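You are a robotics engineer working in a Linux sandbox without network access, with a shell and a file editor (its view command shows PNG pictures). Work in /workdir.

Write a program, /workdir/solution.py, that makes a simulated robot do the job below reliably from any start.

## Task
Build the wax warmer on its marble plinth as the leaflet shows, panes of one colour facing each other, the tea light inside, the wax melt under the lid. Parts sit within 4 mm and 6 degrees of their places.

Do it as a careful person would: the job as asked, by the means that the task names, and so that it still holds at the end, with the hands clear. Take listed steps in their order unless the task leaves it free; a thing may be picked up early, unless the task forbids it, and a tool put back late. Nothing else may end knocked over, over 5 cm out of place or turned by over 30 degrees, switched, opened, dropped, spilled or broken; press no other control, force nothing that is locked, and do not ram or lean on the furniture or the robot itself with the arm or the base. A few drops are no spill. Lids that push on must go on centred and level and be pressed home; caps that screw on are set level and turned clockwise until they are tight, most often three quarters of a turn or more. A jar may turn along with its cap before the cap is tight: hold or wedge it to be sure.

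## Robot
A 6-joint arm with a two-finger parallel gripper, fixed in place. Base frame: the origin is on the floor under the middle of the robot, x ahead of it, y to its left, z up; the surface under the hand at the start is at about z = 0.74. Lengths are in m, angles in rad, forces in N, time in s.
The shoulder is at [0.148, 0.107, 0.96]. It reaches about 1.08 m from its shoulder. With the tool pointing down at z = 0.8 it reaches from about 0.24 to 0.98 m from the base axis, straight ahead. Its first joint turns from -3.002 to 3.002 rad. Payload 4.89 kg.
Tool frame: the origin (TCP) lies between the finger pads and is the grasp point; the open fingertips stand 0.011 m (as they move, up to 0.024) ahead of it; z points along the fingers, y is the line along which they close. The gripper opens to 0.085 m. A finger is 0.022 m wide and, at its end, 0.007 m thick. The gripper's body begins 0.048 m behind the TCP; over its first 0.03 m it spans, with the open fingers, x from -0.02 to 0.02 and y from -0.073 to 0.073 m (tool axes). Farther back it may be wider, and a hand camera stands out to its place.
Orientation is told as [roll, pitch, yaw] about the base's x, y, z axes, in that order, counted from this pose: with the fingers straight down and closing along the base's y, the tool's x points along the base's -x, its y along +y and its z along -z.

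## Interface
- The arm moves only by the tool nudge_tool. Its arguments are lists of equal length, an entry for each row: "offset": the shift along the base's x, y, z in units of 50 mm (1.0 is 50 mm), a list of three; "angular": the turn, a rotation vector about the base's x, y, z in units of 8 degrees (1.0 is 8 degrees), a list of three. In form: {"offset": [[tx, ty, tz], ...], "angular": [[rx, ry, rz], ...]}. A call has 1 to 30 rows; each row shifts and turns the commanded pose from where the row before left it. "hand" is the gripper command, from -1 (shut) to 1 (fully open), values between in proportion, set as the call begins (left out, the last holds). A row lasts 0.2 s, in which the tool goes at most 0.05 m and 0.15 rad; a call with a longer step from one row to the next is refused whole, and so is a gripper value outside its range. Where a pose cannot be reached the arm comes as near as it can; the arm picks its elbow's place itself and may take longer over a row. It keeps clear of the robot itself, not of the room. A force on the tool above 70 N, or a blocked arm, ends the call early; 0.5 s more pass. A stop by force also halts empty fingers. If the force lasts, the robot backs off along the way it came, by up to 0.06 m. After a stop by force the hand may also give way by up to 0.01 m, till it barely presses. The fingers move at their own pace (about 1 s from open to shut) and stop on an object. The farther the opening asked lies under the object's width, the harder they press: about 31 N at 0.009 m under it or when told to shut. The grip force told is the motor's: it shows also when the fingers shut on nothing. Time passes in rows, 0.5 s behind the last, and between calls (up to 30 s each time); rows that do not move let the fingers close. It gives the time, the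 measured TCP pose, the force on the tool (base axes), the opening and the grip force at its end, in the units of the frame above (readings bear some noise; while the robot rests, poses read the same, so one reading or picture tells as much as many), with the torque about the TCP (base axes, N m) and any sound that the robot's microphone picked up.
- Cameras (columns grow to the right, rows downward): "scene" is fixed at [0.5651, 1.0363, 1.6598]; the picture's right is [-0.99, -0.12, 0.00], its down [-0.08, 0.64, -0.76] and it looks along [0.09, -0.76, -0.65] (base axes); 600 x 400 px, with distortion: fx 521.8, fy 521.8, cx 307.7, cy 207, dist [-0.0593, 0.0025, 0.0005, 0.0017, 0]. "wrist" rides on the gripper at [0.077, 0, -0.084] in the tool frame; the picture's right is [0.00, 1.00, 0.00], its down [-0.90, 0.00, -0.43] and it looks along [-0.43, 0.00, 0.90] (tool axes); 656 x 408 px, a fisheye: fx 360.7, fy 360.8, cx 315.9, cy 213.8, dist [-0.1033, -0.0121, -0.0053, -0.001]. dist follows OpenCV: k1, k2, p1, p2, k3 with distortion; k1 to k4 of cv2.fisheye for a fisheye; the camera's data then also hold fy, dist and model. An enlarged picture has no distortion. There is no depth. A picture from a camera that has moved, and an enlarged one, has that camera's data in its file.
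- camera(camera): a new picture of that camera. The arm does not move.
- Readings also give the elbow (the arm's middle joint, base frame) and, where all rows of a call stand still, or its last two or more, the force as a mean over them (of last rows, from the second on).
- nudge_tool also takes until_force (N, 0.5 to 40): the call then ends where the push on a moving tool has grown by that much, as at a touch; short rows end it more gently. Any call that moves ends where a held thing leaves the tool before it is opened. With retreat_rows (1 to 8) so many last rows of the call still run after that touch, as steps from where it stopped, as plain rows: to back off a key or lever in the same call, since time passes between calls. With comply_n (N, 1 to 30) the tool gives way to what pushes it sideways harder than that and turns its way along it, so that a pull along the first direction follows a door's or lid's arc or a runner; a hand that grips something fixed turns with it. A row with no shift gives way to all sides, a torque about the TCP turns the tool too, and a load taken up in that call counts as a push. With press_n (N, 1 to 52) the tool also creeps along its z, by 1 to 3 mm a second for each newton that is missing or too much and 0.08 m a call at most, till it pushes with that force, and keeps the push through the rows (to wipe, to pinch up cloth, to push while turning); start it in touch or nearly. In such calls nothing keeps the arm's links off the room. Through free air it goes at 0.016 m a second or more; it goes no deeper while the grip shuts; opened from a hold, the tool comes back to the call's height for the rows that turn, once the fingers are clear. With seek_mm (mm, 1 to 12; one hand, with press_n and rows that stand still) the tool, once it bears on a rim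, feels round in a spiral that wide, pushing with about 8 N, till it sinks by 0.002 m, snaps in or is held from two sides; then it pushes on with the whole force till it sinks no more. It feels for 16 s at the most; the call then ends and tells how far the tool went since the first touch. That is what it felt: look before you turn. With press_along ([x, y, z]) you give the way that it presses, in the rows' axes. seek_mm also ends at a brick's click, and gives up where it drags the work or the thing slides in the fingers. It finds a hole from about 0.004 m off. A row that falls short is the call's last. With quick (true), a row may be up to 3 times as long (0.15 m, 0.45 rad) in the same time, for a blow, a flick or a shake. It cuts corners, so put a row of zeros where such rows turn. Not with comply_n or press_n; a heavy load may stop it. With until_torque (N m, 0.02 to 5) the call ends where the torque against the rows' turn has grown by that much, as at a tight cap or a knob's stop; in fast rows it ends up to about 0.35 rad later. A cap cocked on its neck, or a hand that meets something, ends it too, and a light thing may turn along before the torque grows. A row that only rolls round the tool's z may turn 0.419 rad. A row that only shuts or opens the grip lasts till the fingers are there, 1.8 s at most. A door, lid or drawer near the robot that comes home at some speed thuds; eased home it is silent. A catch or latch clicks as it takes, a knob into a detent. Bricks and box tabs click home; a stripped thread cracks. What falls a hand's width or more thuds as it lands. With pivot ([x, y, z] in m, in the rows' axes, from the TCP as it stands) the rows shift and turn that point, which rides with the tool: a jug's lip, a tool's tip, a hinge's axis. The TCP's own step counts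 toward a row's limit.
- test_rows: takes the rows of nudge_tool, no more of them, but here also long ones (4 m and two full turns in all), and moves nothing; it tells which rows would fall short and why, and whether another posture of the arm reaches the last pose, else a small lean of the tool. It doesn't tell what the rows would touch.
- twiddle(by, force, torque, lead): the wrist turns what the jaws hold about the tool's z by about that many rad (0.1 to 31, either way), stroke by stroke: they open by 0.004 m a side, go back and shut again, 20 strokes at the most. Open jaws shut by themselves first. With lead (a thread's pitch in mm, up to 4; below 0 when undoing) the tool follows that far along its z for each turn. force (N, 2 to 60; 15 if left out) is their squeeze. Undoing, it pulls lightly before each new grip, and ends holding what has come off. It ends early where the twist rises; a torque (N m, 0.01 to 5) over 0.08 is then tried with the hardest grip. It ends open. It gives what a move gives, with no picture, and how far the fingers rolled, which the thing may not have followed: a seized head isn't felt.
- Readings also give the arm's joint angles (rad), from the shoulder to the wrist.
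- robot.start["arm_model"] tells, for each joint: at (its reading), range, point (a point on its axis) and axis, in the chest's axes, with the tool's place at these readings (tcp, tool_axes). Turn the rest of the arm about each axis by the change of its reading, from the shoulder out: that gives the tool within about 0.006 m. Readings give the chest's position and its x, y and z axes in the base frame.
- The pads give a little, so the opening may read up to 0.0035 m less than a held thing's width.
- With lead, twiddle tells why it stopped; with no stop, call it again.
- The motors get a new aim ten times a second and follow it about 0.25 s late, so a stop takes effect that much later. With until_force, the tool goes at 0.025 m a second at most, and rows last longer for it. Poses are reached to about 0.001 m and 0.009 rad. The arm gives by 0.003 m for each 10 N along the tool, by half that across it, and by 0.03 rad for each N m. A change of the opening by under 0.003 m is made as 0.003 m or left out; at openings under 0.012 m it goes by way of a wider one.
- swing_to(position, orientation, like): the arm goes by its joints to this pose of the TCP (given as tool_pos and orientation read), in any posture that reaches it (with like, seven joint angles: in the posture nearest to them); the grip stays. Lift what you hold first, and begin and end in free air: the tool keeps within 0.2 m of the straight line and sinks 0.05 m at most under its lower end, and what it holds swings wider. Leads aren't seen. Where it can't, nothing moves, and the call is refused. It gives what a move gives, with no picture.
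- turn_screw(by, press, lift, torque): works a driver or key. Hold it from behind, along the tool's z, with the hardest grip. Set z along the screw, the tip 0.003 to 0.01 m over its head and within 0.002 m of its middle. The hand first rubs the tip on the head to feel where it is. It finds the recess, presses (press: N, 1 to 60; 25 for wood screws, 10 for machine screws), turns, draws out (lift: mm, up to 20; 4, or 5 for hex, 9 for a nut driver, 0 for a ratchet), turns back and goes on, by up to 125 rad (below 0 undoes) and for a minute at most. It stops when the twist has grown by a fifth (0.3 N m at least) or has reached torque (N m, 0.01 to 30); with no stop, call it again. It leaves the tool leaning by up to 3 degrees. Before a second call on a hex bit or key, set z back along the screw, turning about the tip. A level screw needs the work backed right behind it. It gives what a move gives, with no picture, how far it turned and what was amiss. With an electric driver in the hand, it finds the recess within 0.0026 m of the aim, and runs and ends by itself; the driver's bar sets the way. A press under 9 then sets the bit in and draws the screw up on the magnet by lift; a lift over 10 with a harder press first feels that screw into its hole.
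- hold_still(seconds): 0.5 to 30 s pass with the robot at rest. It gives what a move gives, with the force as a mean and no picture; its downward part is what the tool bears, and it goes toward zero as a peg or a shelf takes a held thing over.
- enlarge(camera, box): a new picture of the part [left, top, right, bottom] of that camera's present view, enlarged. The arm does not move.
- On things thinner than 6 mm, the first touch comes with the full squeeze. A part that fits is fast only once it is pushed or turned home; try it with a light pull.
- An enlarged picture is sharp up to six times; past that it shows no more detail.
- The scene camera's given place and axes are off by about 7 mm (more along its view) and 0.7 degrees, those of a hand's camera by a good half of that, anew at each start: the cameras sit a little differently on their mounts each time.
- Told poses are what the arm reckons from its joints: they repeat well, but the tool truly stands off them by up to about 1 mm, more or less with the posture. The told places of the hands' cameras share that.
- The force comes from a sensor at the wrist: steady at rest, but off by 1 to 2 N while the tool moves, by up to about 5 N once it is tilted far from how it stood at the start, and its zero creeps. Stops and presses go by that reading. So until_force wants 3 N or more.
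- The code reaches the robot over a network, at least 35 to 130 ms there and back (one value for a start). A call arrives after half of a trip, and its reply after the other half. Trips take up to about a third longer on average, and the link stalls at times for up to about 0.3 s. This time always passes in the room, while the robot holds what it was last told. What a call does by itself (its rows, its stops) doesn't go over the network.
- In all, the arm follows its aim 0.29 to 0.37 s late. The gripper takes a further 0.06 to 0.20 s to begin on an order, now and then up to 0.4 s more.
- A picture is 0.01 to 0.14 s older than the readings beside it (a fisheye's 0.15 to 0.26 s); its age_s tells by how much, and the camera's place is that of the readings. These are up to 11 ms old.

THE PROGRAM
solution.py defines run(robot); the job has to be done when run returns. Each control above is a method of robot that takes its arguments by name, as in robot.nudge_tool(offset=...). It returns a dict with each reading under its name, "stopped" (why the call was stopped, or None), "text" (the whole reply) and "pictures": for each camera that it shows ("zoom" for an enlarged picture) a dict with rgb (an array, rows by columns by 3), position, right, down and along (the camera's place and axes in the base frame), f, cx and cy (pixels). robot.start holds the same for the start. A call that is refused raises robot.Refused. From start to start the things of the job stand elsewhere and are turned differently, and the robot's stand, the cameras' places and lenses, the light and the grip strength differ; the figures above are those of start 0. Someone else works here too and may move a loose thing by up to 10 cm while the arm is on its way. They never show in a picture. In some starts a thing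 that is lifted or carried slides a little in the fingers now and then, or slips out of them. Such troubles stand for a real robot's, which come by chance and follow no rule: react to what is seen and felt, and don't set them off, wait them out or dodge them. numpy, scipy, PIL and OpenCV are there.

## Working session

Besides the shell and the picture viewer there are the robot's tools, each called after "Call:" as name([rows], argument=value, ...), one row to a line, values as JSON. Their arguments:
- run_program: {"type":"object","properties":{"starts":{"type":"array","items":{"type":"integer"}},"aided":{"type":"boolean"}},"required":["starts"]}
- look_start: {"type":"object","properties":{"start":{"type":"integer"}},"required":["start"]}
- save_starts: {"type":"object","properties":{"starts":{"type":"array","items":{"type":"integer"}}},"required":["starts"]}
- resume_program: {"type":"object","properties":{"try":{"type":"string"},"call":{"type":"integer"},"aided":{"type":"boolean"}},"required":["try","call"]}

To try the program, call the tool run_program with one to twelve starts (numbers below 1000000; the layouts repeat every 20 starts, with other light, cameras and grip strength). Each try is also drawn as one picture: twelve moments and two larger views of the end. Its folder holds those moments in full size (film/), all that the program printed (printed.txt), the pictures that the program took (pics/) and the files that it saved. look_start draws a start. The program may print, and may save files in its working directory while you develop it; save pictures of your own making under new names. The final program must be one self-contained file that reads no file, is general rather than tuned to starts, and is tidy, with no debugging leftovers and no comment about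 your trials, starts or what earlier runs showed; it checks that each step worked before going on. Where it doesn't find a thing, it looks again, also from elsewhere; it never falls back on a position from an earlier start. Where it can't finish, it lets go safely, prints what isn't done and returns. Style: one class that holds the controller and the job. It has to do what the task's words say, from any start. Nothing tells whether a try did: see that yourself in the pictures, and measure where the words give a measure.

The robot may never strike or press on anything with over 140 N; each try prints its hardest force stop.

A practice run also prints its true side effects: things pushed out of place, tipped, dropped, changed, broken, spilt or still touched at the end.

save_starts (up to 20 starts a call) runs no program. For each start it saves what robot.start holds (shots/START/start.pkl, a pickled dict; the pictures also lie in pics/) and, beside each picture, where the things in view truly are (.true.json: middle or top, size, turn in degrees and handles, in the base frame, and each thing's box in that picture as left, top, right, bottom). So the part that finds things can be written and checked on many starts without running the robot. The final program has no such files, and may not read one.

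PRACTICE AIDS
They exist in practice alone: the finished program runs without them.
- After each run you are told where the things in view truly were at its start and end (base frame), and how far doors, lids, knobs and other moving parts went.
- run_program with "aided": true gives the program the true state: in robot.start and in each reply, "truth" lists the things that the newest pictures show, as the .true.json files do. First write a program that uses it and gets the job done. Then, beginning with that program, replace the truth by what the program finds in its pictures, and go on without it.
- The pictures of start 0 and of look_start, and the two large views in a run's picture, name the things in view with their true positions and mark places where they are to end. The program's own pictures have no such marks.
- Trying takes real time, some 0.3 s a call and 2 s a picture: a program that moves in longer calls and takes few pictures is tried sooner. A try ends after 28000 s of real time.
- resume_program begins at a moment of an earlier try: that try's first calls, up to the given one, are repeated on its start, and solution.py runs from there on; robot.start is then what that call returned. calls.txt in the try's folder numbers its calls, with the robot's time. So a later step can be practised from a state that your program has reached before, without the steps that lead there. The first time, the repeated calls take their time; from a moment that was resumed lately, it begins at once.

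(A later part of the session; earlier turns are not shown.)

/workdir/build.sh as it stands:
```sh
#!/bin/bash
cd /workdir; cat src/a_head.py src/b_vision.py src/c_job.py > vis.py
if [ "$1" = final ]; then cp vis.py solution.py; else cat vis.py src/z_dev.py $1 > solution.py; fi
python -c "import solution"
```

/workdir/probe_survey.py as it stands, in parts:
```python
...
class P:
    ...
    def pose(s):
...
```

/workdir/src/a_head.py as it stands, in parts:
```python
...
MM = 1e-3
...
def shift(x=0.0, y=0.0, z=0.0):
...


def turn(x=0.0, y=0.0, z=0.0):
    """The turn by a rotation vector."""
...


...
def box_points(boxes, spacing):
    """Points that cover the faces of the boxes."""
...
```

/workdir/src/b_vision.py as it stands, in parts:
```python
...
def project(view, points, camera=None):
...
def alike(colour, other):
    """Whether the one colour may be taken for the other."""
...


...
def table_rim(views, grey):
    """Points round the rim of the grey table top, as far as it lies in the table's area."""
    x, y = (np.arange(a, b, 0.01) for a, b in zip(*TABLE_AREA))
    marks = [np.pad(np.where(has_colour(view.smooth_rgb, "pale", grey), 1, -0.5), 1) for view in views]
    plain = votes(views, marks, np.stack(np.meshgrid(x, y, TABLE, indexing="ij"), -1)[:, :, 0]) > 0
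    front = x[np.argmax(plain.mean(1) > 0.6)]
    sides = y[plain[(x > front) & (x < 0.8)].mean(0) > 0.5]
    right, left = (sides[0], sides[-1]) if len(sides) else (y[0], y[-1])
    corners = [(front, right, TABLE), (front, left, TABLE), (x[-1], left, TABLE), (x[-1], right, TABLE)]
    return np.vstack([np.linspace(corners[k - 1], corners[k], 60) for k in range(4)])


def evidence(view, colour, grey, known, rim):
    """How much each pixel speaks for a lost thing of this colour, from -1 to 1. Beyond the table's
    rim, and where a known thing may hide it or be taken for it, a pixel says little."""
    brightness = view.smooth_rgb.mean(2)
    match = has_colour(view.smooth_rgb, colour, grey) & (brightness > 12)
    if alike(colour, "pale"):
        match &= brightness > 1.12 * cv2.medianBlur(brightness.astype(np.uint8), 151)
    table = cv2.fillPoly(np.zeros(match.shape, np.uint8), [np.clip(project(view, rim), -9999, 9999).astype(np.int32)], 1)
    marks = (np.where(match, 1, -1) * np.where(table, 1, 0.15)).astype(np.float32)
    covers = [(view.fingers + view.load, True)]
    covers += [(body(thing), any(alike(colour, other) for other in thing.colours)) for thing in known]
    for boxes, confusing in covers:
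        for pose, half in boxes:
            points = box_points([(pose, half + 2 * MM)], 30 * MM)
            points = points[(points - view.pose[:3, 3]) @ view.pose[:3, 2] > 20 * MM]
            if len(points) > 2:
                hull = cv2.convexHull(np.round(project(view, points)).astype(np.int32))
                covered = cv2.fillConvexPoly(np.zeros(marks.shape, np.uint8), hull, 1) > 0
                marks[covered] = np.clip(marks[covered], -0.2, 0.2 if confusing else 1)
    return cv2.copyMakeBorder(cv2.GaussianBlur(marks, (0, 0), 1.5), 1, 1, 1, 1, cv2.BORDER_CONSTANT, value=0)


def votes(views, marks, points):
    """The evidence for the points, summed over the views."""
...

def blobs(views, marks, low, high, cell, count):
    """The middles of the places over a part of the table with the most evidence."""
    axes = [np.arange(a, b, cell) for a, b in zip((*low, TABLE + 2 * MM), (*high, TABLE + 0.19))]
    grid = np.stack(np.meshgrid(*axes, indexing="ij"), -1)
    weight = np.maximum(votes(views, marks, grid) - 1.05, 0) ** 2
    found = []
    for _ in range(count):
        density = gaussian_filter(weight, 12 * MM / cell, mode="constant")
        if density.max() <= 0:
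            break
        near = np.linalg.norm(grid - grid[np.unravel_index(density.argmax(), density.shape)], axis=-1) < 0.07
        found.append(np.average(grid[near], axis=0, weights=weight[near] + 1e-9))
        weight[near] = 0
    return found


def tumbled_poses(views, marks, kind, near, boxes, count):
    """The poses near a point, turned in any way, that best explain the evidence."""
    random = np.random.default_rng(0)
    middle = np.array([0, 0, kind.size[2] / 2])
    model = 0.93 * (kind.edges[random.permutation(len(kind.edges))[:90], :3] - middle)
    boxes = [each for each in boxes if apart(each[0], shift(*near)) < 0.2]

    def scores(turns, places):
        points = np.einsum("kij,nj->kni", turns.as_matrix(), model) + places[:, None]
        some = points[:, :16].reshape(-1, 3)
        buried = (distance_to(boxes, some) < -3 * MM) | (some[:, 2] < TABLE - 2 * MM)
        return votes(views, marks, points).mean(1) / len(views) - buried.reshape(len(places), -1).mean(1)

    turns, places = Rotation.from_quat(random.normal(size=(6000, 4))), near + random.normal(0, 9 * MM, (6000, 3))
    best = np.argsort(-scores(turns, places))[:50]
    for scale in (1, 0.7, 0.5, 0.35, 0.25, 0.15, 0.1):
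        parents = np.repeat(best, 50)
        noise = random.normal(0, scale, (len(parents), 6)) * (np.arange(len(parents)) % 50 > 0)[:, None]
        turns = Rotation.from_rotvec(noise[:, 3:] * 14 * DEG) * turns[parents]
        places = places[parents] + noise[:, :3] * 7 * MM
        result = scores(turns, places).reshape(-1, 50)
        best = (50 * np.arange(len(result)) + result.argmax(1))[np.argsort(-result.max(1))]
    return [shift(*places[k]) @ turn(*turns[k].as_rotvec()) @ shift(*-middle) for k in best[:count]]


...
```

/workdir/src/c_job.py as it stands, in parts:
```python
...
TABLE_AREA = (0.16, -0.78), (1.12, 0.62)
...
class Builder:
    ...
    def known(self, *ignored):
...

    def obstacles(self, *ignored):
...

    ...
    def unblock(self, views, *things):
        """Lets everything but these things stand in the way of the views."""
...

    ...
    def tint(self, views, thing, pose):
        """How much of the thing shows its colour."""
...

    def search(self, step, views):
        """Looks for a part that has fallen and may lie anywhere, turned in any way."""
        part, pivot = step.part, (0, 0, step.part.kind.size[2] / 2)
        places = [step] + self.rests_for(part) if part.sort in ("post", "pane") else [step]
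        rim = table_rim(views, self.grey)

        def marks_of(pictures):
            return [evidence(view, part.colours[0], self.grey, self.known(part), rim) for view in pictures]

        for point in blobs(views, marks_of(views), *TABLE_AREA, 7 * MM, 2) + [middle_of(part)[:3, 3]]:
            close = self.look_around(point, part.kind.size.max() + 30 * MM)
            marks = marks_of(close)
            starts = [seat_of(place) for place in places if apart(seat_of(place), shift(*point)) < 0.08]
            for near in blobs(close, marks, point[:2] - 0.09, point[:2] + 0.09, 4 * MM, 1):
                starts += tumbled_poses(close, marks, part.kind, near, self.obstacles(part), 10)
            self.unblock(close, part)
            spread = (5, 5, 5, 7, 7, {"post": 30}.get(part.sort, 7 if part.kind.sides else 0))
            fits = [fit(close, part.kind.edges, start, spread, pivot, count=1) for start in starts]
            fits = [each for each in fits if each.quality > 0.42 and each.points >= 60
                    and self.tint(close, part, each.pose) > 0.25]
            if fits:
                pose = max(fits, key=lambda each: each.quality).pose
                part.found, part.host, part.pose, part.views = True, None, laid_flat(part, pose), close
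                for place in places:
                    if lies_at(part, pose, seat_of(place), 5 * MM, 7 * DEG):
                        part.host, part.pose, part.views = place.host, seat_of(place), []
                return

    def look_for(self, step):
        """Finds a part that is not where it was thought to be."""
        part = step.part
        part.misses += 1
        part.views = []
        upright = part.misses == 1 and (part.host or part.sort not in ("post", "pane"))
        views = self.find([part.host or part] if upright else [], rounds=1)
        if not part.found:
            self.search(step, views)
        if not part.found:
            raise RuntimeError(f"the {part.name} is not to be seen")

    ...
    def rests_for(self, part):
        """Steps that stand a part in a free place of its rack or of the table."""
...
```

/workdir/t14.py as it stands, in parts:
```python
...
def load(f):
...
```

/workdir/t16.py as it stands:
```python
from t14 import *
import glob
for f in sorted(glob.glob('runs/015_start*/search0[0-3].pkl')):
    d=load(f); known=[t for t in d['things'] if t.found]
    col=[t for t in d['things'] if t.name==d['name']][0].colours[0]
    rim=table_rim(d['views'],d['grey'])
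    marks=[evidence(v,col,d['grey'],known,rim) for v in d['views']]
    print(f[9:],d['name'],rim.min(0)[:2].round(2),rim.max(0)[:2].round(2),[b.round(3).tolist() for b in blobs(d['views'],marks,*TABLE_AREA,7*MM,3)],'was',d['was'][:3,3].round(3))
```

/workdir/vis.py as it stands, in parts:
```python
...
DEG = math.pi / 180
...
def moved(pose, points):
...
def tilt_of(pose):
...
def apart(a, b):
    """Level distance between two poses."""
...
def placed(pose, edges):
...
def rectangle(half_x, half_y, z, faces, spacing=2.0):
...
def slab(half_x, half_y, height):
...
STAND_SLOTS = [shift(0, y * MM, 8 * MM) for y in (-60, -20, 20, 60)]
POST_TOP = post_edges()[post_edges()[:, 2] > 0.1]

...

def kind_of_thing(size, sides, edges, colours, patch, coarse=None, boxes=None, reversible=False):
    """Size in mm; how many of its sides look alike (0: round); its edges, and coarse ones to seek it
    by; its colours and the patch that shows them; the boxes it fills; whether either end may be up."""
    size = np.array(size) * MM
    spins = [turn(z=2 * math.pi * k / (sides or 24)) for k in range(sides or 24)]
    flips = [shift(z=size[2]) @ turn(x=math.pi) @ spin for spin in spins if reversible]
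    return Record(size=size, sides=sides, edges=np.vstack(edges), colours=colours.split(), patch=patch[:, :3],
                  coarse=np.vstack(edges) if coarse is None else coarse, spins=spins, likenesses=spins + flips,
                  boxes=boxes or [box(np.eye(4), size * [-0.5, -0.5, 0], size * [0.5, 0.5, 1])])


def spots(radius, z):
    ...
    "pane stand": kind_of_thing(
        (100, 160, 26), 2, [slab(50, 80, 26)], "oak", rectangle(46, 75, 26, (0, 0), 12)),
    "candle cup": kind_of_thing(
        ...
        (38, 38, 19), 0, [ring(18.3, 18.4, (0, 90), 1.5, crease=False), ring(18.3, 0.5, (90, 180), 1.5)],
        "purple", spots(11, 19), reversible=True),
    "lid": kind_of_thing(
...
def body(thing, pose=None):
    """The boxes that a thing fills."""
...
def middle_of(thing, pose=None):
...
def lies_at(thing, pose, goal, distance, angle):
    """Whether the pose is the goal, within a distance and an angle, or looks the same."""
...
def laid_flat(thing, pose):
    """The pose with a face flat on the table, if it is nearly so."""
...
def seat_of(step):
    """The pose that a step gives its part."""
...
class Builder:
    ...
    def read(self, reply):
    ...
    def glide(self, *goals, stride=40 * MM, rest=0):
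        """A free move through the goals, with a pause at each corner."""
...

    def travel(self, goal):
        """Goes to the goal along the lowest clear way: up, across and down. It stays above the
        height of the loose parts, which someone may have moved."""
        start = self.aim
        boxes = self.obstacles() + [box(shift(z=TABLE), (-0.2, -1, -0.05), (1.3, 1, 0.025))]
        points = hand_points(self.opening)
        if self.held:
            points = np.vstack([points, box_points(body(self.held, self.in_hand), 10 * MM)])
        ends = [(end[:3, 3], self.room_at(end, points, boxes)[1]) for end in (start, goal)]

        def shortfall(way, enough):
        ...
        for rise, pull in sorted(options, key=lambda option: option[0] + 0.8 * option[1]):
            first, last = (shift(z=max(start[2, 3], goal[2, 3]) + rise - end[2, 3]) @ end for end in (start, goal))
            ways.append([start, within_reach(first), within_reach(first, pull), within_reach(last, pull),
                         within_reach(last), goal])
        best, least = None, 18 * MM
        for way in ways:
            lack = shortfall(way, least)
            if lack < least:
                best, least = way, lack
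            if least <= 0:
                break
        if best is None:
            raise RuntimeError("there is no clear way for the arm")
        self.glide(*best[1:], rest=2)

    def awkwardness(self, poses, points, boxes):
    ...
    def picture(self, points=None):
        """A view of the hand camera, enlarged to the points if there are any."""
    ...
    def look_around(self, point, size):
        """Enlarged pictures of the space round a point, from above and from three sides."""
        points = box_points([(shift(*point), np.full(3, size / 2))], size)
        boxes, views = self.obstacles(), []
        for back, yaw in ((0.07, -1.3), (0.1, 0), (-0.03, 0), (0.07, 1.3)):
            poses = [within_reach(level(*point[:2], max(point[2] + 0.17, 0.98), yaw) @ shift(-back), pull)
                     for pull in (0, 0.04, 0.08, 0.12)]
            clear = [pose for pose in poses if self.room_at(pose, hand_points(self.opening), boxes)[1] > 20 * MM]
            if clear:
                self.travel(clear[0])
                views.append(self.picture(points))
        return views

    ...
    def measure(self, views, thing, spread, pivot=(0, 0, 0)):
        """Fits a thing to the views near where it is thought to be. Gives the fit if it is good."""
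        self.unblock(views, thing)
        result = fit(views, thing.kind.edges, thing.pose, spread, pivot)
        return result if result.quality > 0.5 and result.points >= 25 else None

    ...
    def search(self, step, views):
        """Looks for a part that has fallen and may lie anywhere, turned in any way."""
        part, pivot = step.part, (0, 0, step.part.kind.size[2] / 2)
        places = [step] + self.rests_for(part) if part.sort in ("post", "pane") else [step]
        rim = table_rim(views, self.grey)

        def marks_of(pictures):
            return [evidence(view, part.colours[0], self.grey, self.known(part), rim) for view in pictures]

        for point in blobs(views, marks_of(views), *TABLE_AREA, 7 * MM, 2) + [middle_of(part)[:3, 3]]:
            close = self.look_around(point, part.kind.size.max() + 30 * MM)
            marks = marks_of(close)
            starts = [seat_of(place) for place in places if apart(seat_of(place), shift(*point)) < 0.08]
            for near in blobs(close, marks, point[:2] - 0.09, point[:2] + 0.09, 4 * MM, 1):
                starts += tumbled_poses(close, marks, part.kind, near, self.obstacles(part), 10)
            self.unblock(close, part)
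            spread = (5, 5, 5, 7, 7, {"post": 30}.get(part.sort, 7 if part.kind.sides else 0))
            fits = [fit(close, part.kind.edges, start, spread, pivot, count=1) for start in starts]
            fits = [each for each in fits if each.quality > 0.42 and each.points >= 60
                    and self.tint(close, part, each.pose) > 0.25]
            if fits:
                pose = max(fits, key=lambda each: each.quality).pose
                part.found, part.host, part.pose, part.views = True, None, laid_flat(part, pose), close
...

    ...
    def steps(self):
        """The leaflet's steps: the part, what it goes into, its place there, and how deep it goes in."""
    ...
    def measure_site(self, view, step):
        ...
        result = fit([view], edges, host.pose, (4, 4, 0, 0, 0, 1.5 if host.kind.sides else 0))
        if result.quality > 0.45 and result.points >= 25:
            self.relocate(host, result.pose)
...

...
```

View /workdir/m.png

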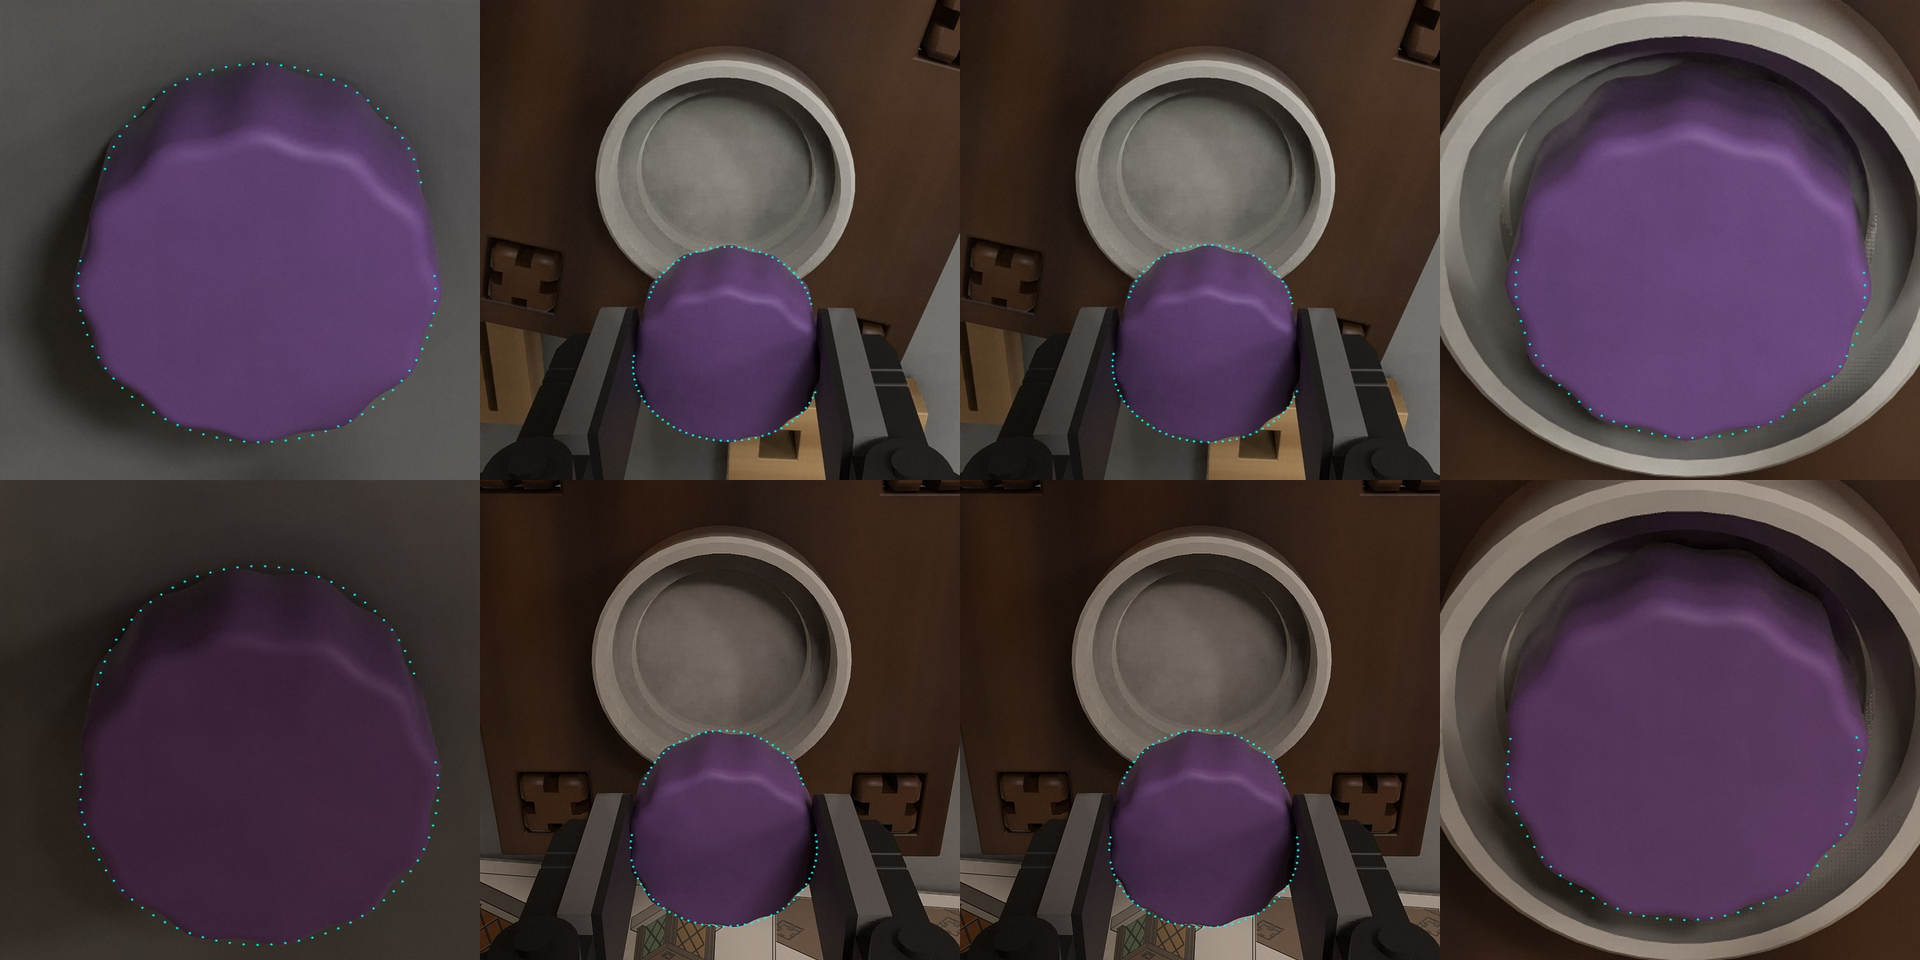

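```bash
cd /workdir && python - <<'E'
p='src/b_vision.py'; s=open(p).read()
s=s.replace('''    front = x[np.argmax(plain.mean(1) > 0.6)]
''','''    front = max(x[(plain.mean(1) < 0.6) & (x < 0.5)], default=x[0]) + 0.01
''')
s=s.replace('''    table = cv2.fillPoly(np.zeros(match.shape, np.uint8), [np.clip(project(view, rim), -9999, 9999).astype(np.int32)], 1)
''','''    border = np.clip(project(view, rim), -9999, 9999).astype(np.int32)
    table = cv2.fillPoly(np.zeros(match.shape, np.uint8), [border], 1)
''')
s=s.replace('''    covers += [(body(thing), any(alike(colour, other) for other in thing.colours)) for thing in known]
''','''    covers += [(body(thing), thing.name == "leaflet" or any(alike(colour, other) for other in thing.colours))
               for thing in known]
''')
open(p,'w').write(s)
p='src/a_head.py'; s=open(p).read()
s=s.replace('''def kind_of_thing(size, sides, edges, colours, patch, coarse=None, boxes=None, reversible=False):
    """Size in mm; how many of its sides look alike (0: round); its edges, and coarse ones to seek it
    by; its colours and the patch that shows them; the boxes it fills; whether either end may be up."""''',
'''def kind_of_thing(size, sides, edges, colours, patch, coarse=None, boxes=None, reversible=False, grain=1):
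    """Size in mm; how many of its sides look alike (0: round); its edges; its colours and the patch
    that shows them; coarse edges to seek it by; the boxes it fills; whether either end may be up; and
    how rough its edges are.""" '''.rstrip())
s=s.replace('''likenesses=spins + flips,
                  boxes=''','''likenesses=spins + flips,
                  grain=grain, boxes=''')
s=s.replace('''"purple", spots(11, 19), reversible=True),''','''"purple", spots(11, 19), reversible=True, grain=2),''')
s=s.replace('''        (100, 160, 26), 2, [slab(50, 80, 26)], "oak", rectangle(46, 75, 26, (0, 0), 12)),''',
'''        (100, 160, 26), 2, [slab(50, 80, 26)] + [placed(slot, SLOT_MOUTH) for slot in STAND_SLOTS],
        "oak", rectangle(46, 75, 26, (0, 0), 12), coarse=slab(50, 80, 26)),''')
s=s.replace('''POST_TOP =''','''SLOT_MOUTH = rectangle(41, 2.3, 18, (0, -90), 6.0)
POST_TOP =''')
open(p,'w').write(s)
p='src/c_job.py'; s=open(p).read()
s=s.replace('''        result = fit(views, thing.kind.edges, thing.pose, spread, pivot)
        return result if result.quality > 0.5 and''','''        result = fit(views, thing.kind.edges, thing.pose, spread, pivot, grain=thing.kind.grain)
        return result if result.quality > 0.6 and''')
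s=s.replace("if result.quality > 0.45 and result.points >= 25:","if result.quality > 0.4 and result.points >= 25:")
s=s.replace('''fits = [fit(close, part.kind.edges, start, spread, pivot, count=1) for start in starts]''','''fits = [fit(close, part.kind.edges, start, spread, pivot, 1, part.kind.grain) for start in starts]''')
s=s.replace("max(fits, key=lambda each: each.quality).pose","max(fits, key=lambda each: (each.quality - 0.35) * each.points).pose")
s=s.replace('''            if clear:
                self.travel(clear[0])
                views.append(self.picture(points))
''','''            way = clear and self.way_to(clear[0])
            if way:
                self.glide(*way, rest=2)
                views.append(self.picture(points))
''')
s=s.replace('''    def travel(self, goal):
        """Goes to the goal along the lowest clear way: up, across and down. It stays above the
        height of the loose parts, which someone may have moved."""''','''    def way_to(self, goal):
        """The lowest clear way to the goal, or None: up, across and down. It stays above the height
        of the loose parts, which someone may have moved."""''')
s=s.replace('''                best, least = way, lack
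            if least <= 0:
                break
        if best is None:
            raise RuntimeError("there is no clear way for the arm")
        self.glide(*best[1:], rest=2)
''','''                best, least = way[1:], lack
            if least <= 0:
                break
        return best

    def travel(self, goal):
        way = self.way_to(goal)
        if way is None:
            raise RuntimeError("there is no clear way for the arm")
        self.glide(*way, rest=2)
''')
open(p,'w').write(s)
E
./build.sh src/p3.py; python t16.py | cut -c1-170; cat > t17.py <<'E'
from t14 import *
import glob,time
class Fake(Builder):
    def __init__(s,d):
        s.things=d['things']; s.held=None; s.grey=d['grey']; s.d=d; s.n=0
        s.plinth,s.leaflet,s.block,s.stand=s.things[:4]; s.loose=s.things[4:10]; s.posts=s.things[10:14]; s.panes=sorted(s.things[14:],key=lambda t:t.name[0]!='o')
        s.table_places=[]
    def look_around(s,point,size):
        p,v=min(s.d['close'],key=lambda c:np.linalg.norm(c[0]-point),default=(None,None))
        if p is None or np.linalg.norm(p[:2]-point[:2])>0.05: print('   no views at',point.round(3)); return []
        return v
import vis
_fit=vis.fit
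def fit(*a,**k):
    r=_fit(*a,**k); print('     q %.2f n %d tilt %.0f'%(r.quality,r.points,np.degrees(tilt_of(r.pose))),r.pose[:3,3].round(3)); return r
if '-v' in sys.argv: vis.fit=fit
for f in [a for a in sys.argv[1:] if a[0]!='-']:
    d=load(f); b=Fake(d); part=[t for t in b.things if t.name==d['name'] and not t.found][0]; part.pose=d['was']
    step=b.steps()[d['k']]; step.part=part
    t=time.time(); b.search(step,d['views'])
    print(f,d['name'],d['truth'],'->',part.found,middle_of(part)[:3,3].round(3),'tilt %.0f'%np.degrees(tilt_of(part.pose)),'%.0f s'%(time.time()-t))
E
python t17.py -v runs/015_start24/search0[01].pkl
```

```text
start20/search00.pkl post [ 0.42 -0.68] [1.11 0.61] [[0.657, 0.027, 0.819], [0.803, 0.191, 0.756], [0.678, -0.184, 0.751]] was [0.658 0.027 0.861]
start20/search01.pkl post [ 0.41 -0.68] [1.11 0.61] [[0.658, 0.029, 0.822], [0.799, 0.276, 0.747], [0.673, -0.224, 0.75]] was [0.658 0.027 0.861]
start20/search02.pkl post [ 0.41 -0.68] [1.11 0.61] [[0.658, 0.026, 0.816], [0.665, 0.018, 0.756], [0.773, -0.004, 0.755]] was [0.658 0.027 0.861]
start20/search03.pkl post [ 0.42 -0.68] [1.11 0.61] [[0.657, 0.027, 0.824], [0.803, 0.194, 0.759], [0.741, 0.186, 0.784]] was [0.658 0.027 0.861]
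start21/search00.pkl post [ 0.37 -0.73] [1.11 0.61] [[0.673, 0.272, 0.745], [0.584, 0.058, 0.763], [0.67, -0.261, 0.752]] was [0.667 0.074 0.894]
start21/search01.pkl post [ 0.37 -0.73] [1.11 0.61] [[0.57, 0.106, 0.862], [0.574, 0.056, 0.764], [0.611, 0.272, 0.748]] was [0.667 0.074 0.894]
start21/search02.pkl post [ 0.36 -0.73] [1.11 0.61] [[0.575, 0.104, 0.851], [0.659, 0.245, 0.75], [0.606, 0.268, 0.75]] was [0.667 0.074 0.894]
start21/search03.pkl post [ 0.37 -0.73] [1.11 0.61] [[0.671, 0.271, 0.745], [0.587, 0.054, 0.763], [0.666, -0.279, 0.75]] was [0.667 0.074 0.894]
start23/search00.pkl post [ 0.26 -0.78] [1.11 0.57] [[0.612, 0.115, 0.861], [0.675, 0.083, 0.763], [0.77, -0.165, 0.792]] was [0.552 0.1   0.794]
start23/search01.pkl post [ 0.27 -0.78] [1.11 0.57] [[0.461, -0.018, 0.851], [0.631, 0.093, 0.764]] was [ 0.434 -0.076  0.795]
start23/search02.pkl green pane [ 0.27 -0.78] [1.11 0.58] [[0.485, -0.369, 0.758], [0.525, -0.366, 0.777], [0.489, -0.316, 0.806]] was [ 0.557 -0.262  0.898]
start24/search00.pkl candle cup [ 0.32 -0.68] [1.11 0.61] [[0.793, 0.022, 0.777], [0.825, 0.081, 0.742]] was [0.81  0.019 0.762]
start24/search01.pkl candle cup [ 0.32 -0.67] [1.11 0.61] [[0.795, 0.018, 0.776], [0.652, 0.243, 0.747]] was [0.795 0.019 0.791]
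start24/search02.pkl candle cup [ 0.32 -0.68] [1.11 0.61] [[0.795, 0.019, 0.776]] was [0.795 0.019 0.79 ]
start24/search03.pkl candle cup [ 0.32 -0.68] [1.11 0.61] [[0.793, 0.022, 0.777], [0.825, 0.081, 0.742]] was [0.796 0.019 0.791]
start25/search00.pkl post [ 0.36 -0.78] [1.11 0.54] [[0.626, 0.0, 0.841], [0.492, 0.526, 0.774], [0.617, 0.161, 0.75]] was [ 0.66  -0.012  0.894]
start25/search01.pkl post [ 0.37 -0.78] [1.11 0.54] [[0.615, 0.023, 0.818], [0.622, -0.003, 0.868], [0.636, 0.109, 0.752]] was [ 0.66  -0.012  0.894]
start25/search02.pkl post [ 0.36 -0.78] [1.11 0.53] [[0.623, 0.002, 0.846], [0.623, 0.159, 0.749], [0.671, 0.125, 0.749]] was [ 0.66  -0.012  0.894]
start25/search03.pkl post [ 0.36 -0.78] [1.11 0.54] [[0.625, 0.001, 0.842], [0.49, 0.525, 0.775], [0.62, 0.165, 0.75]] was [ 0.66  -0.012  0.894]
start29/search00.pkl post [ 0.31 -0.78] [1.11 0.6 ] [[0.489, 0.579, 0.764], [0.643, 0.042, 0.827], [0.664, -0.016, 0.757]] was [ 0.666 -0.078  0.895]
start29/search01.pkl post [ 0.32 -0.78] [1.11 0.59] [[0.653, -0.013, 0.761], [0.627, 0.037, 0.81], [0.748, 0.095, 0.76]] was [ 0.666 -0.078  0.895]
start29/search02.pkl post [ 0.32 -0.78] [1.11 0.59] [[0.647, 0.04, 0.823], [0.587, 0.043, 0.756], [0.739, 0.15, 0.749]] was [ 0.666 -0.078  0.895]
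start29/search03.pkl post [ 0.32 -0.78] [1.11 0.6 ] [[0.489, 0.578, 0.766], [0.646, 0.044, 0.826], [0.567, 0.584, 0.751]] was [ 0.666 -0.078  0.895]
start30/search00.pkl post [ 0.31 -0.78] [1.11 0.59] [[0.598, 0.048, 0.871], [0.493, 0.574, 0.766], [0.577, 0.237, 0.75]] was [ 0.627 -0.011  0.895]
start30/search01.pkl post [ 0.32 -0.78] [1.11 0.59] [[0.598, 0.044, 0.876], [0.566, 0.077, 0.757], [0.592, 0.007, 0.772]] was [ 0.627 -0.011  0.895]
start30/search02.pkl post [ 0.32 -0.78] [1.11 0.58] [[0.596, 0.044, 0.876], [0.566, 0.066, 0.756], [0.559, 0.206, 0.749]] was [ 0.627 -0.011  0.895]
start30/search03.pkl post [ 0.31 -0.78] [1.11 0.59] [[0.597, 0.048, 0.87], [0.496, 0.574, 0.766], [0.578, 0.232, 0.75]] was [ 0.627 -0.011  0.895]
start33/search00.pkl post [ 0.32 -0.78] [1.11 0.58] [[0.706, -0.103, 0.797], [0.7, -0.104, 0.879], [0.67, 0.208, 0.75]] was [ 0.759 -0.135  0.82 ]
start33/search01.pkl post [ 0.32 -0.78] [1.11 0.58] [[0.707, -0.109, 0.79], [0.7, -0.103, 0.879], [0.661, 0.169, 0.751]] was [ 0.759 -0.135  0.82 ]
start33/search02.pkl post [ 0.32 -0.78] [1.11 0.58] [[0.707, -0.107, 0.794], [0.7, -0.103, 0.87], [0.65, 0.173, 0.751]] was [ 0.759 -0.135  0.82 ]
start33/search03.pkl post [ 0.32 -0.78] [1.11 0.58] [[0.706, -0.103, 0.801], [0.701, -0.103, 0.88], [0.675, 0.21, 0.75]] was [ 0.759 -0.135  0.82 ]
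     q 0.48 n 532 tilt 11 [0.803 0.021 0.758]
     q 0.62 n 545 tilt 178 [0.795 0.019 0.791]
     q 0.61 n 546 tilt 178 [0.795 0.019 0.791]
     q 0.64 n 546 tilt 179 [0.795 0.019 0.791]
     q 0.57 n 548 tilt 176 [0.796 0.019 0.791]
     q 0.62 n 547 tilt 177 [0.795 0.019 0.791]
     q 0.36 n 578 tilt 67 [0.802 0.011 0.773]
     q 0.50 n 546 tilt 173 [0.795 0.018 0.791]
     q 0.44 n 656 tilt 60 [0.801 0.028 0.773]
     q 0.48 n 475 tilt 170 [0.797 0.021 0.791]
     q 0.54 n 521 tilt 174 [0.795 0.019 0.791]
runs/015_start24/search00.pkl candle cup {(0.795, 0.019, 0.779): (0, 176.0)} -> True [0.795 0.019 0.779] tilt 179 8 s
     q 0.45 n 532 tilt 5 [0.803 0.021 0.758]
     q 0.62 n 545 tilt 178 [0.795 0.019 0.79 ]
     q 0.59 n 545 tilt 177 [0.795 0.019 0.79 ]
     q 0.58 n 545 tilt 177 [0.795 0.019 0.79 ]
     q 0.59 n 546 tilt 176 [0.795 0.019 0.79 ]
     q 0.40 n 588 tilt 65 [0.801 0.011 0.773]
     q 0.42 n 661 tilt 55 [0.801 0.012 0.771]
     q 0.40 n 546 tilt 77 [0.806 0.014 0.776]
     q 0.40 n 529 tilt 71 [0.808 0.018 0.772]
     q 0.41 n 639 tilt 58 [0.801 0.012 0.772]
     q 0.44 n 592 tilt 64 [0.807 0.022 0.773]
runs/015_start24/search01.pkl candle cup {(0.795, 0.019, 0.779): (0, 176.0)} -> True [0.795 0.019 0.779] tilt 178 9 s
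```

```bash
cd /workdir && python - <<'E'
p='src/b_vision.py'; s=open(p).read()
s=s.replace("points = box_points([(pose, half + 2 * MM)], 30 * MM)","points = box_points([(pose, half + 4 * MM)], 30 * MM)")
s=s.replace('''def blobs(views, marks, low, high, cell, count):
    """The middles of the places over a part of the table with the most evidence."""''','''def blobs(views, marks, low, high, cell, count, likely):
    """The middles of the places over a part of the table with the most evidence, which counts less
    far from the likely point."""''')
s=s.replace('''    weight = np.maximum(votes(views, marks, grid) - 1.05, 0) ** 2
''','''    weight = np.maximum(votes(views, marks, grid) - 1.05, 0) ** 2
    weight /= 1 + (np.linalg.norm((grid - likely)[..., :2], axis=-1) / 0.12) ** 2
''')
s=s.replace('''    """The poses near a point, turned in any way, that best explain the evidence."""''','''    """The poses near a point, turned in any way, that best explain the evidence. Which end is up, the
    evidence hardly tells."""''')
s=s.replace('''    return [shift(*places[k]) @ turn(*turns[k].as_rotvec()) @ shift(*-middle) for k in best[:count]]''','''    return [shift(*places[k]) @ turn(*turns[k].as_rotvec()) @ turn(x=flip) @ shift(*-middle)
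            for k in best[:count] for flip in ((0,) if kind.reversible else (0, math.pi))]''')
open(p,'w').write(s)
p='src/a_head.py'; s=open(p).read()
s=s.replace("                  grain=grain, boxes=","                  reversible=reversible, grain=grain,\n                  boxes=")
open(p,'w').write(s)
p='src/c_job.py'; s=open(p).read()
s=s.replace("        for point in blobs(views, marks_of(views), *TABLE_AREA, 7 * MM, 2) + [middle_of(part)[:3, 3]]:","        last = middle_of(part)[:3, 3]\n        for point in blobs(views, marks_of(views), *TABLE_AREA, 7 * MM, 2, last) + [last]:")
s=s.replace("point[:2] + 0.09, 4 * MM, 1):","point[:2] + 0.09, 4 * MM, 1, point):")
open(p,'w').write(s)
E
sed -i "s/7\*MM,3)/7*MM,2,d['was'][:3,3])/" t16.py; ./build.sh src/p3.py; python t16.py | cut -c1-170 | grep -E "search0[01]"; python t17.py -v runs/015_start24/search00.pkl; python t17.py runs/015_start23/search02.pkl
```

```text
start20/search00.pkl post [ 0.42 -0.68] [1.11 0.61] [[0.657, 0.028, 0.819], [0.801, 0.191, 0.756]] was [0.658 0.027 0.861]
start20/search01.pkl post [ 0.41 -0.68] [1.11 0.61] [[0.658, 0.029, 0.821], [0.798, 0.276, 0.747]] was [0.658 0.027 0.861]
start21/search00.pkl post [ 0.37 -0.73] [1.11 0.61] [[0.585, 0.058, 0.763], [0.672, 0.27, 0.745]] was [0.667 0.074 0.894]
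start21/search01.pkl post [ 0.37 -0.73] [1.11 0.61] [[0.573, 0.109, 0.862], [0.576, 0.057, 0.763]] was [0.667 0.074 0.894]
start23/search00.pkl post [ 0.26 -0.78] [1.11 0.57] [[0.612, 0.115, 0.86], [0.603, 0.059, 0.755]] was [0.552 0.1   0.794]
start23/search01.pkl post [ 0.27 -0.78] [1.11 0.57] [[0.461, -0.018, 0.851], [0.628, 0.091, 0.764]] was [ 0.434 -0.076  0.795]
start24/search00.pkl candle cup [ 0.32 -0.68] [1.11 0.61] [[0.795, 0.02, 0.778]] was [0.81  0.019 0.762]
start24/search01.pkl candle cup [ 0.32 -0.67] [1.11 0.61] [[0.795, 0.017, 0.776], [0.652, 0.243, 0.747]] was [0.795 0.019 0.791]
start25/search00.pkl post [ 0.36 -0.78] [1.11 0.54] [[0.627, 0.002, 0.843], [0.653, 0.149, 0.75]] was [ 0.66  -0.012  0.894]
start25/search01.pkl post [ 0.37 -0.78] [1.11 0.54] [[0.615, 0.023, 0.817], [0.622, -0.003, 0.868]] was [ 0.66  -0.012  0.894]
start29/search00.pkl post [ 0.31 -0.78] [1.11 0.6 ] [[0.489, 0.579, 0.764], [0.639, 0.041, 0.828]] was [ 0.666 -0.078  0.895]
start29/search01.pkl post [ 0.32 -0.78] [1.11 0.59] [[0.652, -0.015, 0.763], [0.635, 0.042, 0.809]] was [ 0.666 -0.078  0.895]
start30/search00.pkl post [ 0.31 -0.78] [1.11 0.59] [[0.598, 0.048, 0.873], [0.492, 0.575, 0.764]] was [ 0.627 -0.011  0.895]
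start30/search01.pkl post [ 0.32 -0.78] [1.11 0.59] [[0.599, 0.044, 0.878], [0.568, 0.075, 0.758]] was [ 0.627 -0.011  0.895]
start33/search00.pkl post [ 0.32 -0.78] [1.11 0.58] [[0.706, -0.103, 0.796], [0.7, -0.105, 0.878]] was [ 0.759 -0.135  0.82 ]
start33/search01.pkl post [ 0.32 -0.78] [1.11 0.58] [[0.707, -0.11, 0.79], [0.7, -0.103, 0.879]] was [ 0.759 -0.135  0.82 ]
     q 0.48 n 532 tilt 11 [0.803 0.021 0.758]
     q 0.62 n 545 tilt 178 [0.795 0.019 0.791]
     q 0.77 n 651 tilt 1 [0.795 0.019 0.768]
     q 0.65 n 547 tilt 178 [0.795 0.019 0.791]
     q 0.76 n 652 tilt 1 [0.795 0.019 0.768]
     q 0.64 n 546 tilt 177 [0.795 0.019 0.791]
     q 0.75 n 653 tilt 1 [0.795 0.019 0.768]
     q 0.66 n 544 tilt 177 [0.795 0.019 0.791]
     q 0.73 n 653 tilt 1 [0.795 0.019 0.768]
     q 0.66 n 546 tilt 178 [0.795 0.019 0.791]
     q 0.73 n 653 tilt 1 [0.795 0.02  0.768]
     q 0.55 n 546 tilt 173 [0.796 0.019 0.791]
     q 0.55 n 658 tilt 9 [0.793 0.02  0.768]
     q 0.40 n 534 tilt 72 [0.8   0.01  0.776]
     q 0.37 n 387 tilt 110 [0.79  0.027 0.781]
     q 0.42 n 492 tilt 69 [0.802 0.01  0.772]
     q 0.39 n 355 tilt 108 [0.791 0.026 0.779]
     q 0.43 n 614 tilt 66 [0.805 0.02  0.774]
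     q 0.45 n 422 tilt 112 [0.784 0.021 0.784]
     q 0.42 n 612 tilt 63 [0.798 0.009 0.773]
     q 0.41 n 415 tilt 117 [0.792 0.029 0.784]
runs/015_start24/search00.pkl candle cup {(0.795, 0.019, 0.779): (0, 176.0)} -> True [0.795 0.019 0.779] tilt 1 16 s
runs/015_start23/search02.pkl green pane {(0.53, -0.29, 0.792): (4, 30.0), (0.489, -0.36, 0.759): (113, 115.0)} -> True [ 0.489 -0.359  0.76 ] tilt 113 6 s
```

```bash
cd /workdir && python - <<'E'
p='src/c_job.py'; s=open(p).read()
a=s.index("    def search(self, step, views):"); b=s.index("    def look_for(self, step):")
s=s[:a]+'''    def search(self, step, views):
        """Looks for a part that has fallen and may lie anywhere, turned in any way."""
        part, kind = step.part, step.part.kind
        places = [step] + self.rests_for(part) if part.sort in ("post", "pane") else [step]
        rim, last, pivot = table_rim(views, self.grey), middle_of(part)[:3, 3], (0, 0, kind.size[2] / 2)
        spread = np.array([5, 5, 5, 7, 7, {"post": 30}.get(part.sort, 7 if kind.sides else 0)])

        def marks_of(pictures):
            return [evidence(view, part.colours[0], self.grey, self.known(part), rim) for view in pictures]

        for point in blobs(views, marks_of(views), *TABLE_AREA, 7 * MM, 2, last) + [last]:
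            close = self.look_around(point, kind.size.max() + 30 * MM)
            marks = marks_of(close)
            starts = [seat_of(place) for place in places if apart(seat_of(place), shift(*point)) < 0.08]
            for near in blobs(close, marks, point[:2] - 0.09, point[:2] + 0.09, 4 * MM, 1, point):
                starts += tumbled_poses(close, marks, kind, near, self.obstacles(part), 10)
            self.unblock(close, part)
            fits = [fit(close, kind.edges, start, spread, pivot, 1, kind.grain) for start in starts]
            fits.sort(key=lambda each: (0.35 - each.quality) * each.points)
            for each in fits[:2]:
                result = fit(close, kind.edges, each.pose, spread / 2, pivot, grain=kind.grain)
                if result.quality > 0.53 and result.points >= 60 and self.tint(close, part, result.pose) > 0.25:
                    part.found, part.host, part.pose, part.views = True, None, laid_flat(part, result.pose), close
                    for place in places:
                        if lies_at(part, result.pose, seat_of(place), 5 * MM, 7 * DEG):
                            part.host, part.pose, part.views = place.host, seat_of(place), []
                    return

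'''+s[b:]
open(p,'w').write(s)
E
./build.sh src/p3.py;  python t17.py runs/015_start24/search00.pkl runs/015_start23/search0[012].pkl
```

```text
runs/015_start24/search00.pkl candle cup {(0.795, 0.019, 0.779): (0, 176.0)} -> True [0.795 0.019 0.779] tilt 1 17 s
   no views at [0.612 0.115 0.86 ]
   no views at [0.603 0.059 0.755]
runs/015_start23/search00.pkl post {(0.612, 0.111, 0.81): (0, -89.0), (0.613, 0.063, 0.81): (0, -89.0), (0.63, -0.052, 0.81): (0, -91.0), (0.628, -0.145, 0.81): (0, -91.0), (0.637, 0.088, 0.755): (0, -89.0)} -> True [0.611 0.112 0.81 ] tilt 0 3 s
   no views at [ 0.461 -0.018  0.851]
   no views at [0.628 0.091 0.764]
runs/015_start23/search01.pkl post {(0.538, -0.051, 0.81): (0, -1.0), (0.463, -0.017, 0.816): (0, -90.0), (0.63, -0.052, 0.81): (0, -91.0), (0.628, -0.145, 0.81): (0, -91.0)} -> False [ 0.434 -0.076  0.857] tilt 0 12 s
runs/015_start23/search02.pkl green pane {(0.53, -0.29, 0.792): (4, 30.0), (0.489, -0.36, 0.759): (113, 115.0)} -> True [ 0.489 -0.359  0.761] tilt 113 7 s
```

```bash
cd /workdir && python t17.py -v runs/015_start23/search01.pkl; awk '$1>470 && $1<472' runs/015_start23/log.txt | grep fit | cut -c1-150
```

```text
   no views at [ 0.461 -0.018  0.851]
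   no views at [0.628 0.091 0.764]
     q 0.00 n 0 tilt 0 [0.659 0.112 0.748]
     q 0.00 n 0 tilt 0 [0.66  0.064 0.748]
     q 0.00 n 0 tilt 0 [0.611 0.112 0.748]
     q 0.00 n 0 tilt 0 [0.612 0.064 0.748]
     q 0.00 n 0 tilt 0 [0.659 0.112 0.748]
     q 0.00 n 0 tilt 0 [0.66  0.064 0.748]
     q 0.25 n 1160 tilt 8 [ 0.446 -0.02   0.761]
     q 0.28 n 1099 tilt 166 [ 0.465 -0.016  0.875]
     q 0.18 n 1110 tilt 34 [ 0.419 -0.062  0.772]
     q 0.28 n 1181 tilt 13 [ 0.437 -0.022  0.754]
     q 0.30 n 1046 tilt 174 [ 0.463 -0.014  0.886]
     q 0.24 n 1104 tilt 17 [ 0.433 -0.019  0.759]
     q 0.19 n 1072 tilt 148 [ 0.469 -0.016  0.882]
     q 0.31 n 1105 tilt 167 [ 0.464 -0.016  0.876]
     q 0.28 n 1070 tilt 176 [ 0.463 -0.016  0.88 ]
     q 0.26 n 1173 tilt 7 [ 0.447 -0.017  0.759]
     q 0.31 n 1105 tilt 167 [ 0.464 -0.016  0.876]
     q 0.35 n 1015 tilt 178 [ 0.462 -0.015  0.882]
runs/015_start23/search01.pkl post {(0.538, -0.051, 0.81): (0, -1.0), (0.463, -0.017, 0.816): (0, -90.0), (0.63, -0.052, 0.81): (0, -91.0), (0.628, -0.145, 0.81): (0, -91.0)} -> False [ 0.434 -0.076  0.857] tilt 0 12 s
 471.1   fit#102 792 [5, 5, 5, 7, 7, 30] d [12.4, 8.7, 7.9, 6.9, -7.1, 2.2] q 0.20 n 1128
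 471.1   fit#103 792 [5, 5, 5, 7, 7, 30] d [-4.2, -4.6, 3.3, -3.0, 1.2, 28.7] q 0.20 n 1181
 471.1   fit#104 792 [5, 5, 5, 7, 7, 30] d [15.2, -6.1, 3.5, -1.7, -8.2, -9.2] q 0.28 n 1145
 471.1   fit#105 792 [5, 5, 5, 7, 7, 30] d [0.9, 7.4, 0.3, 7.7, -5.1, -17.9] q 0.27 n 799
 471.1   fit#106 792 [5, 5, 5, 7, 7, 30] d [-2.4, -4.1, -0.7, -5.1, 5.9, 22.6] q 0.21 n 1115
 471.1   fit#107 792 [5, 5, 5, 7, 7, 30] d [15.1, -0.3, 4.2, -1.7, -8.1, 32.3] q 0.42 n 1126
 471.1   fit#108 792 [5, 5, 5, 7, 7, 30] d [1.9, -0.3, 4.6, -4.9, 5.7, -3.6] q 0.30 n 1034
 471.1   fit#109 792 [5, 5, 5, 7, 7, 30] d [0.5, -10.3, -2.2, -3.1, -6.2, -9.9] q 0.19 n 1102
 471.1   fit#110 792 [5, 5, 5, 7, 7, 30] d [-12.4, -9.1, -0.3, -4.6, 5.6, -0.6] q 0.37 n 1183
 471.1   fit#111 792 [5, 5, 5, 7, 7, 30] d [-15.4, 0.8, 2.0, 3.1, 7.1, 27.8] q 0.25 n 1174
```

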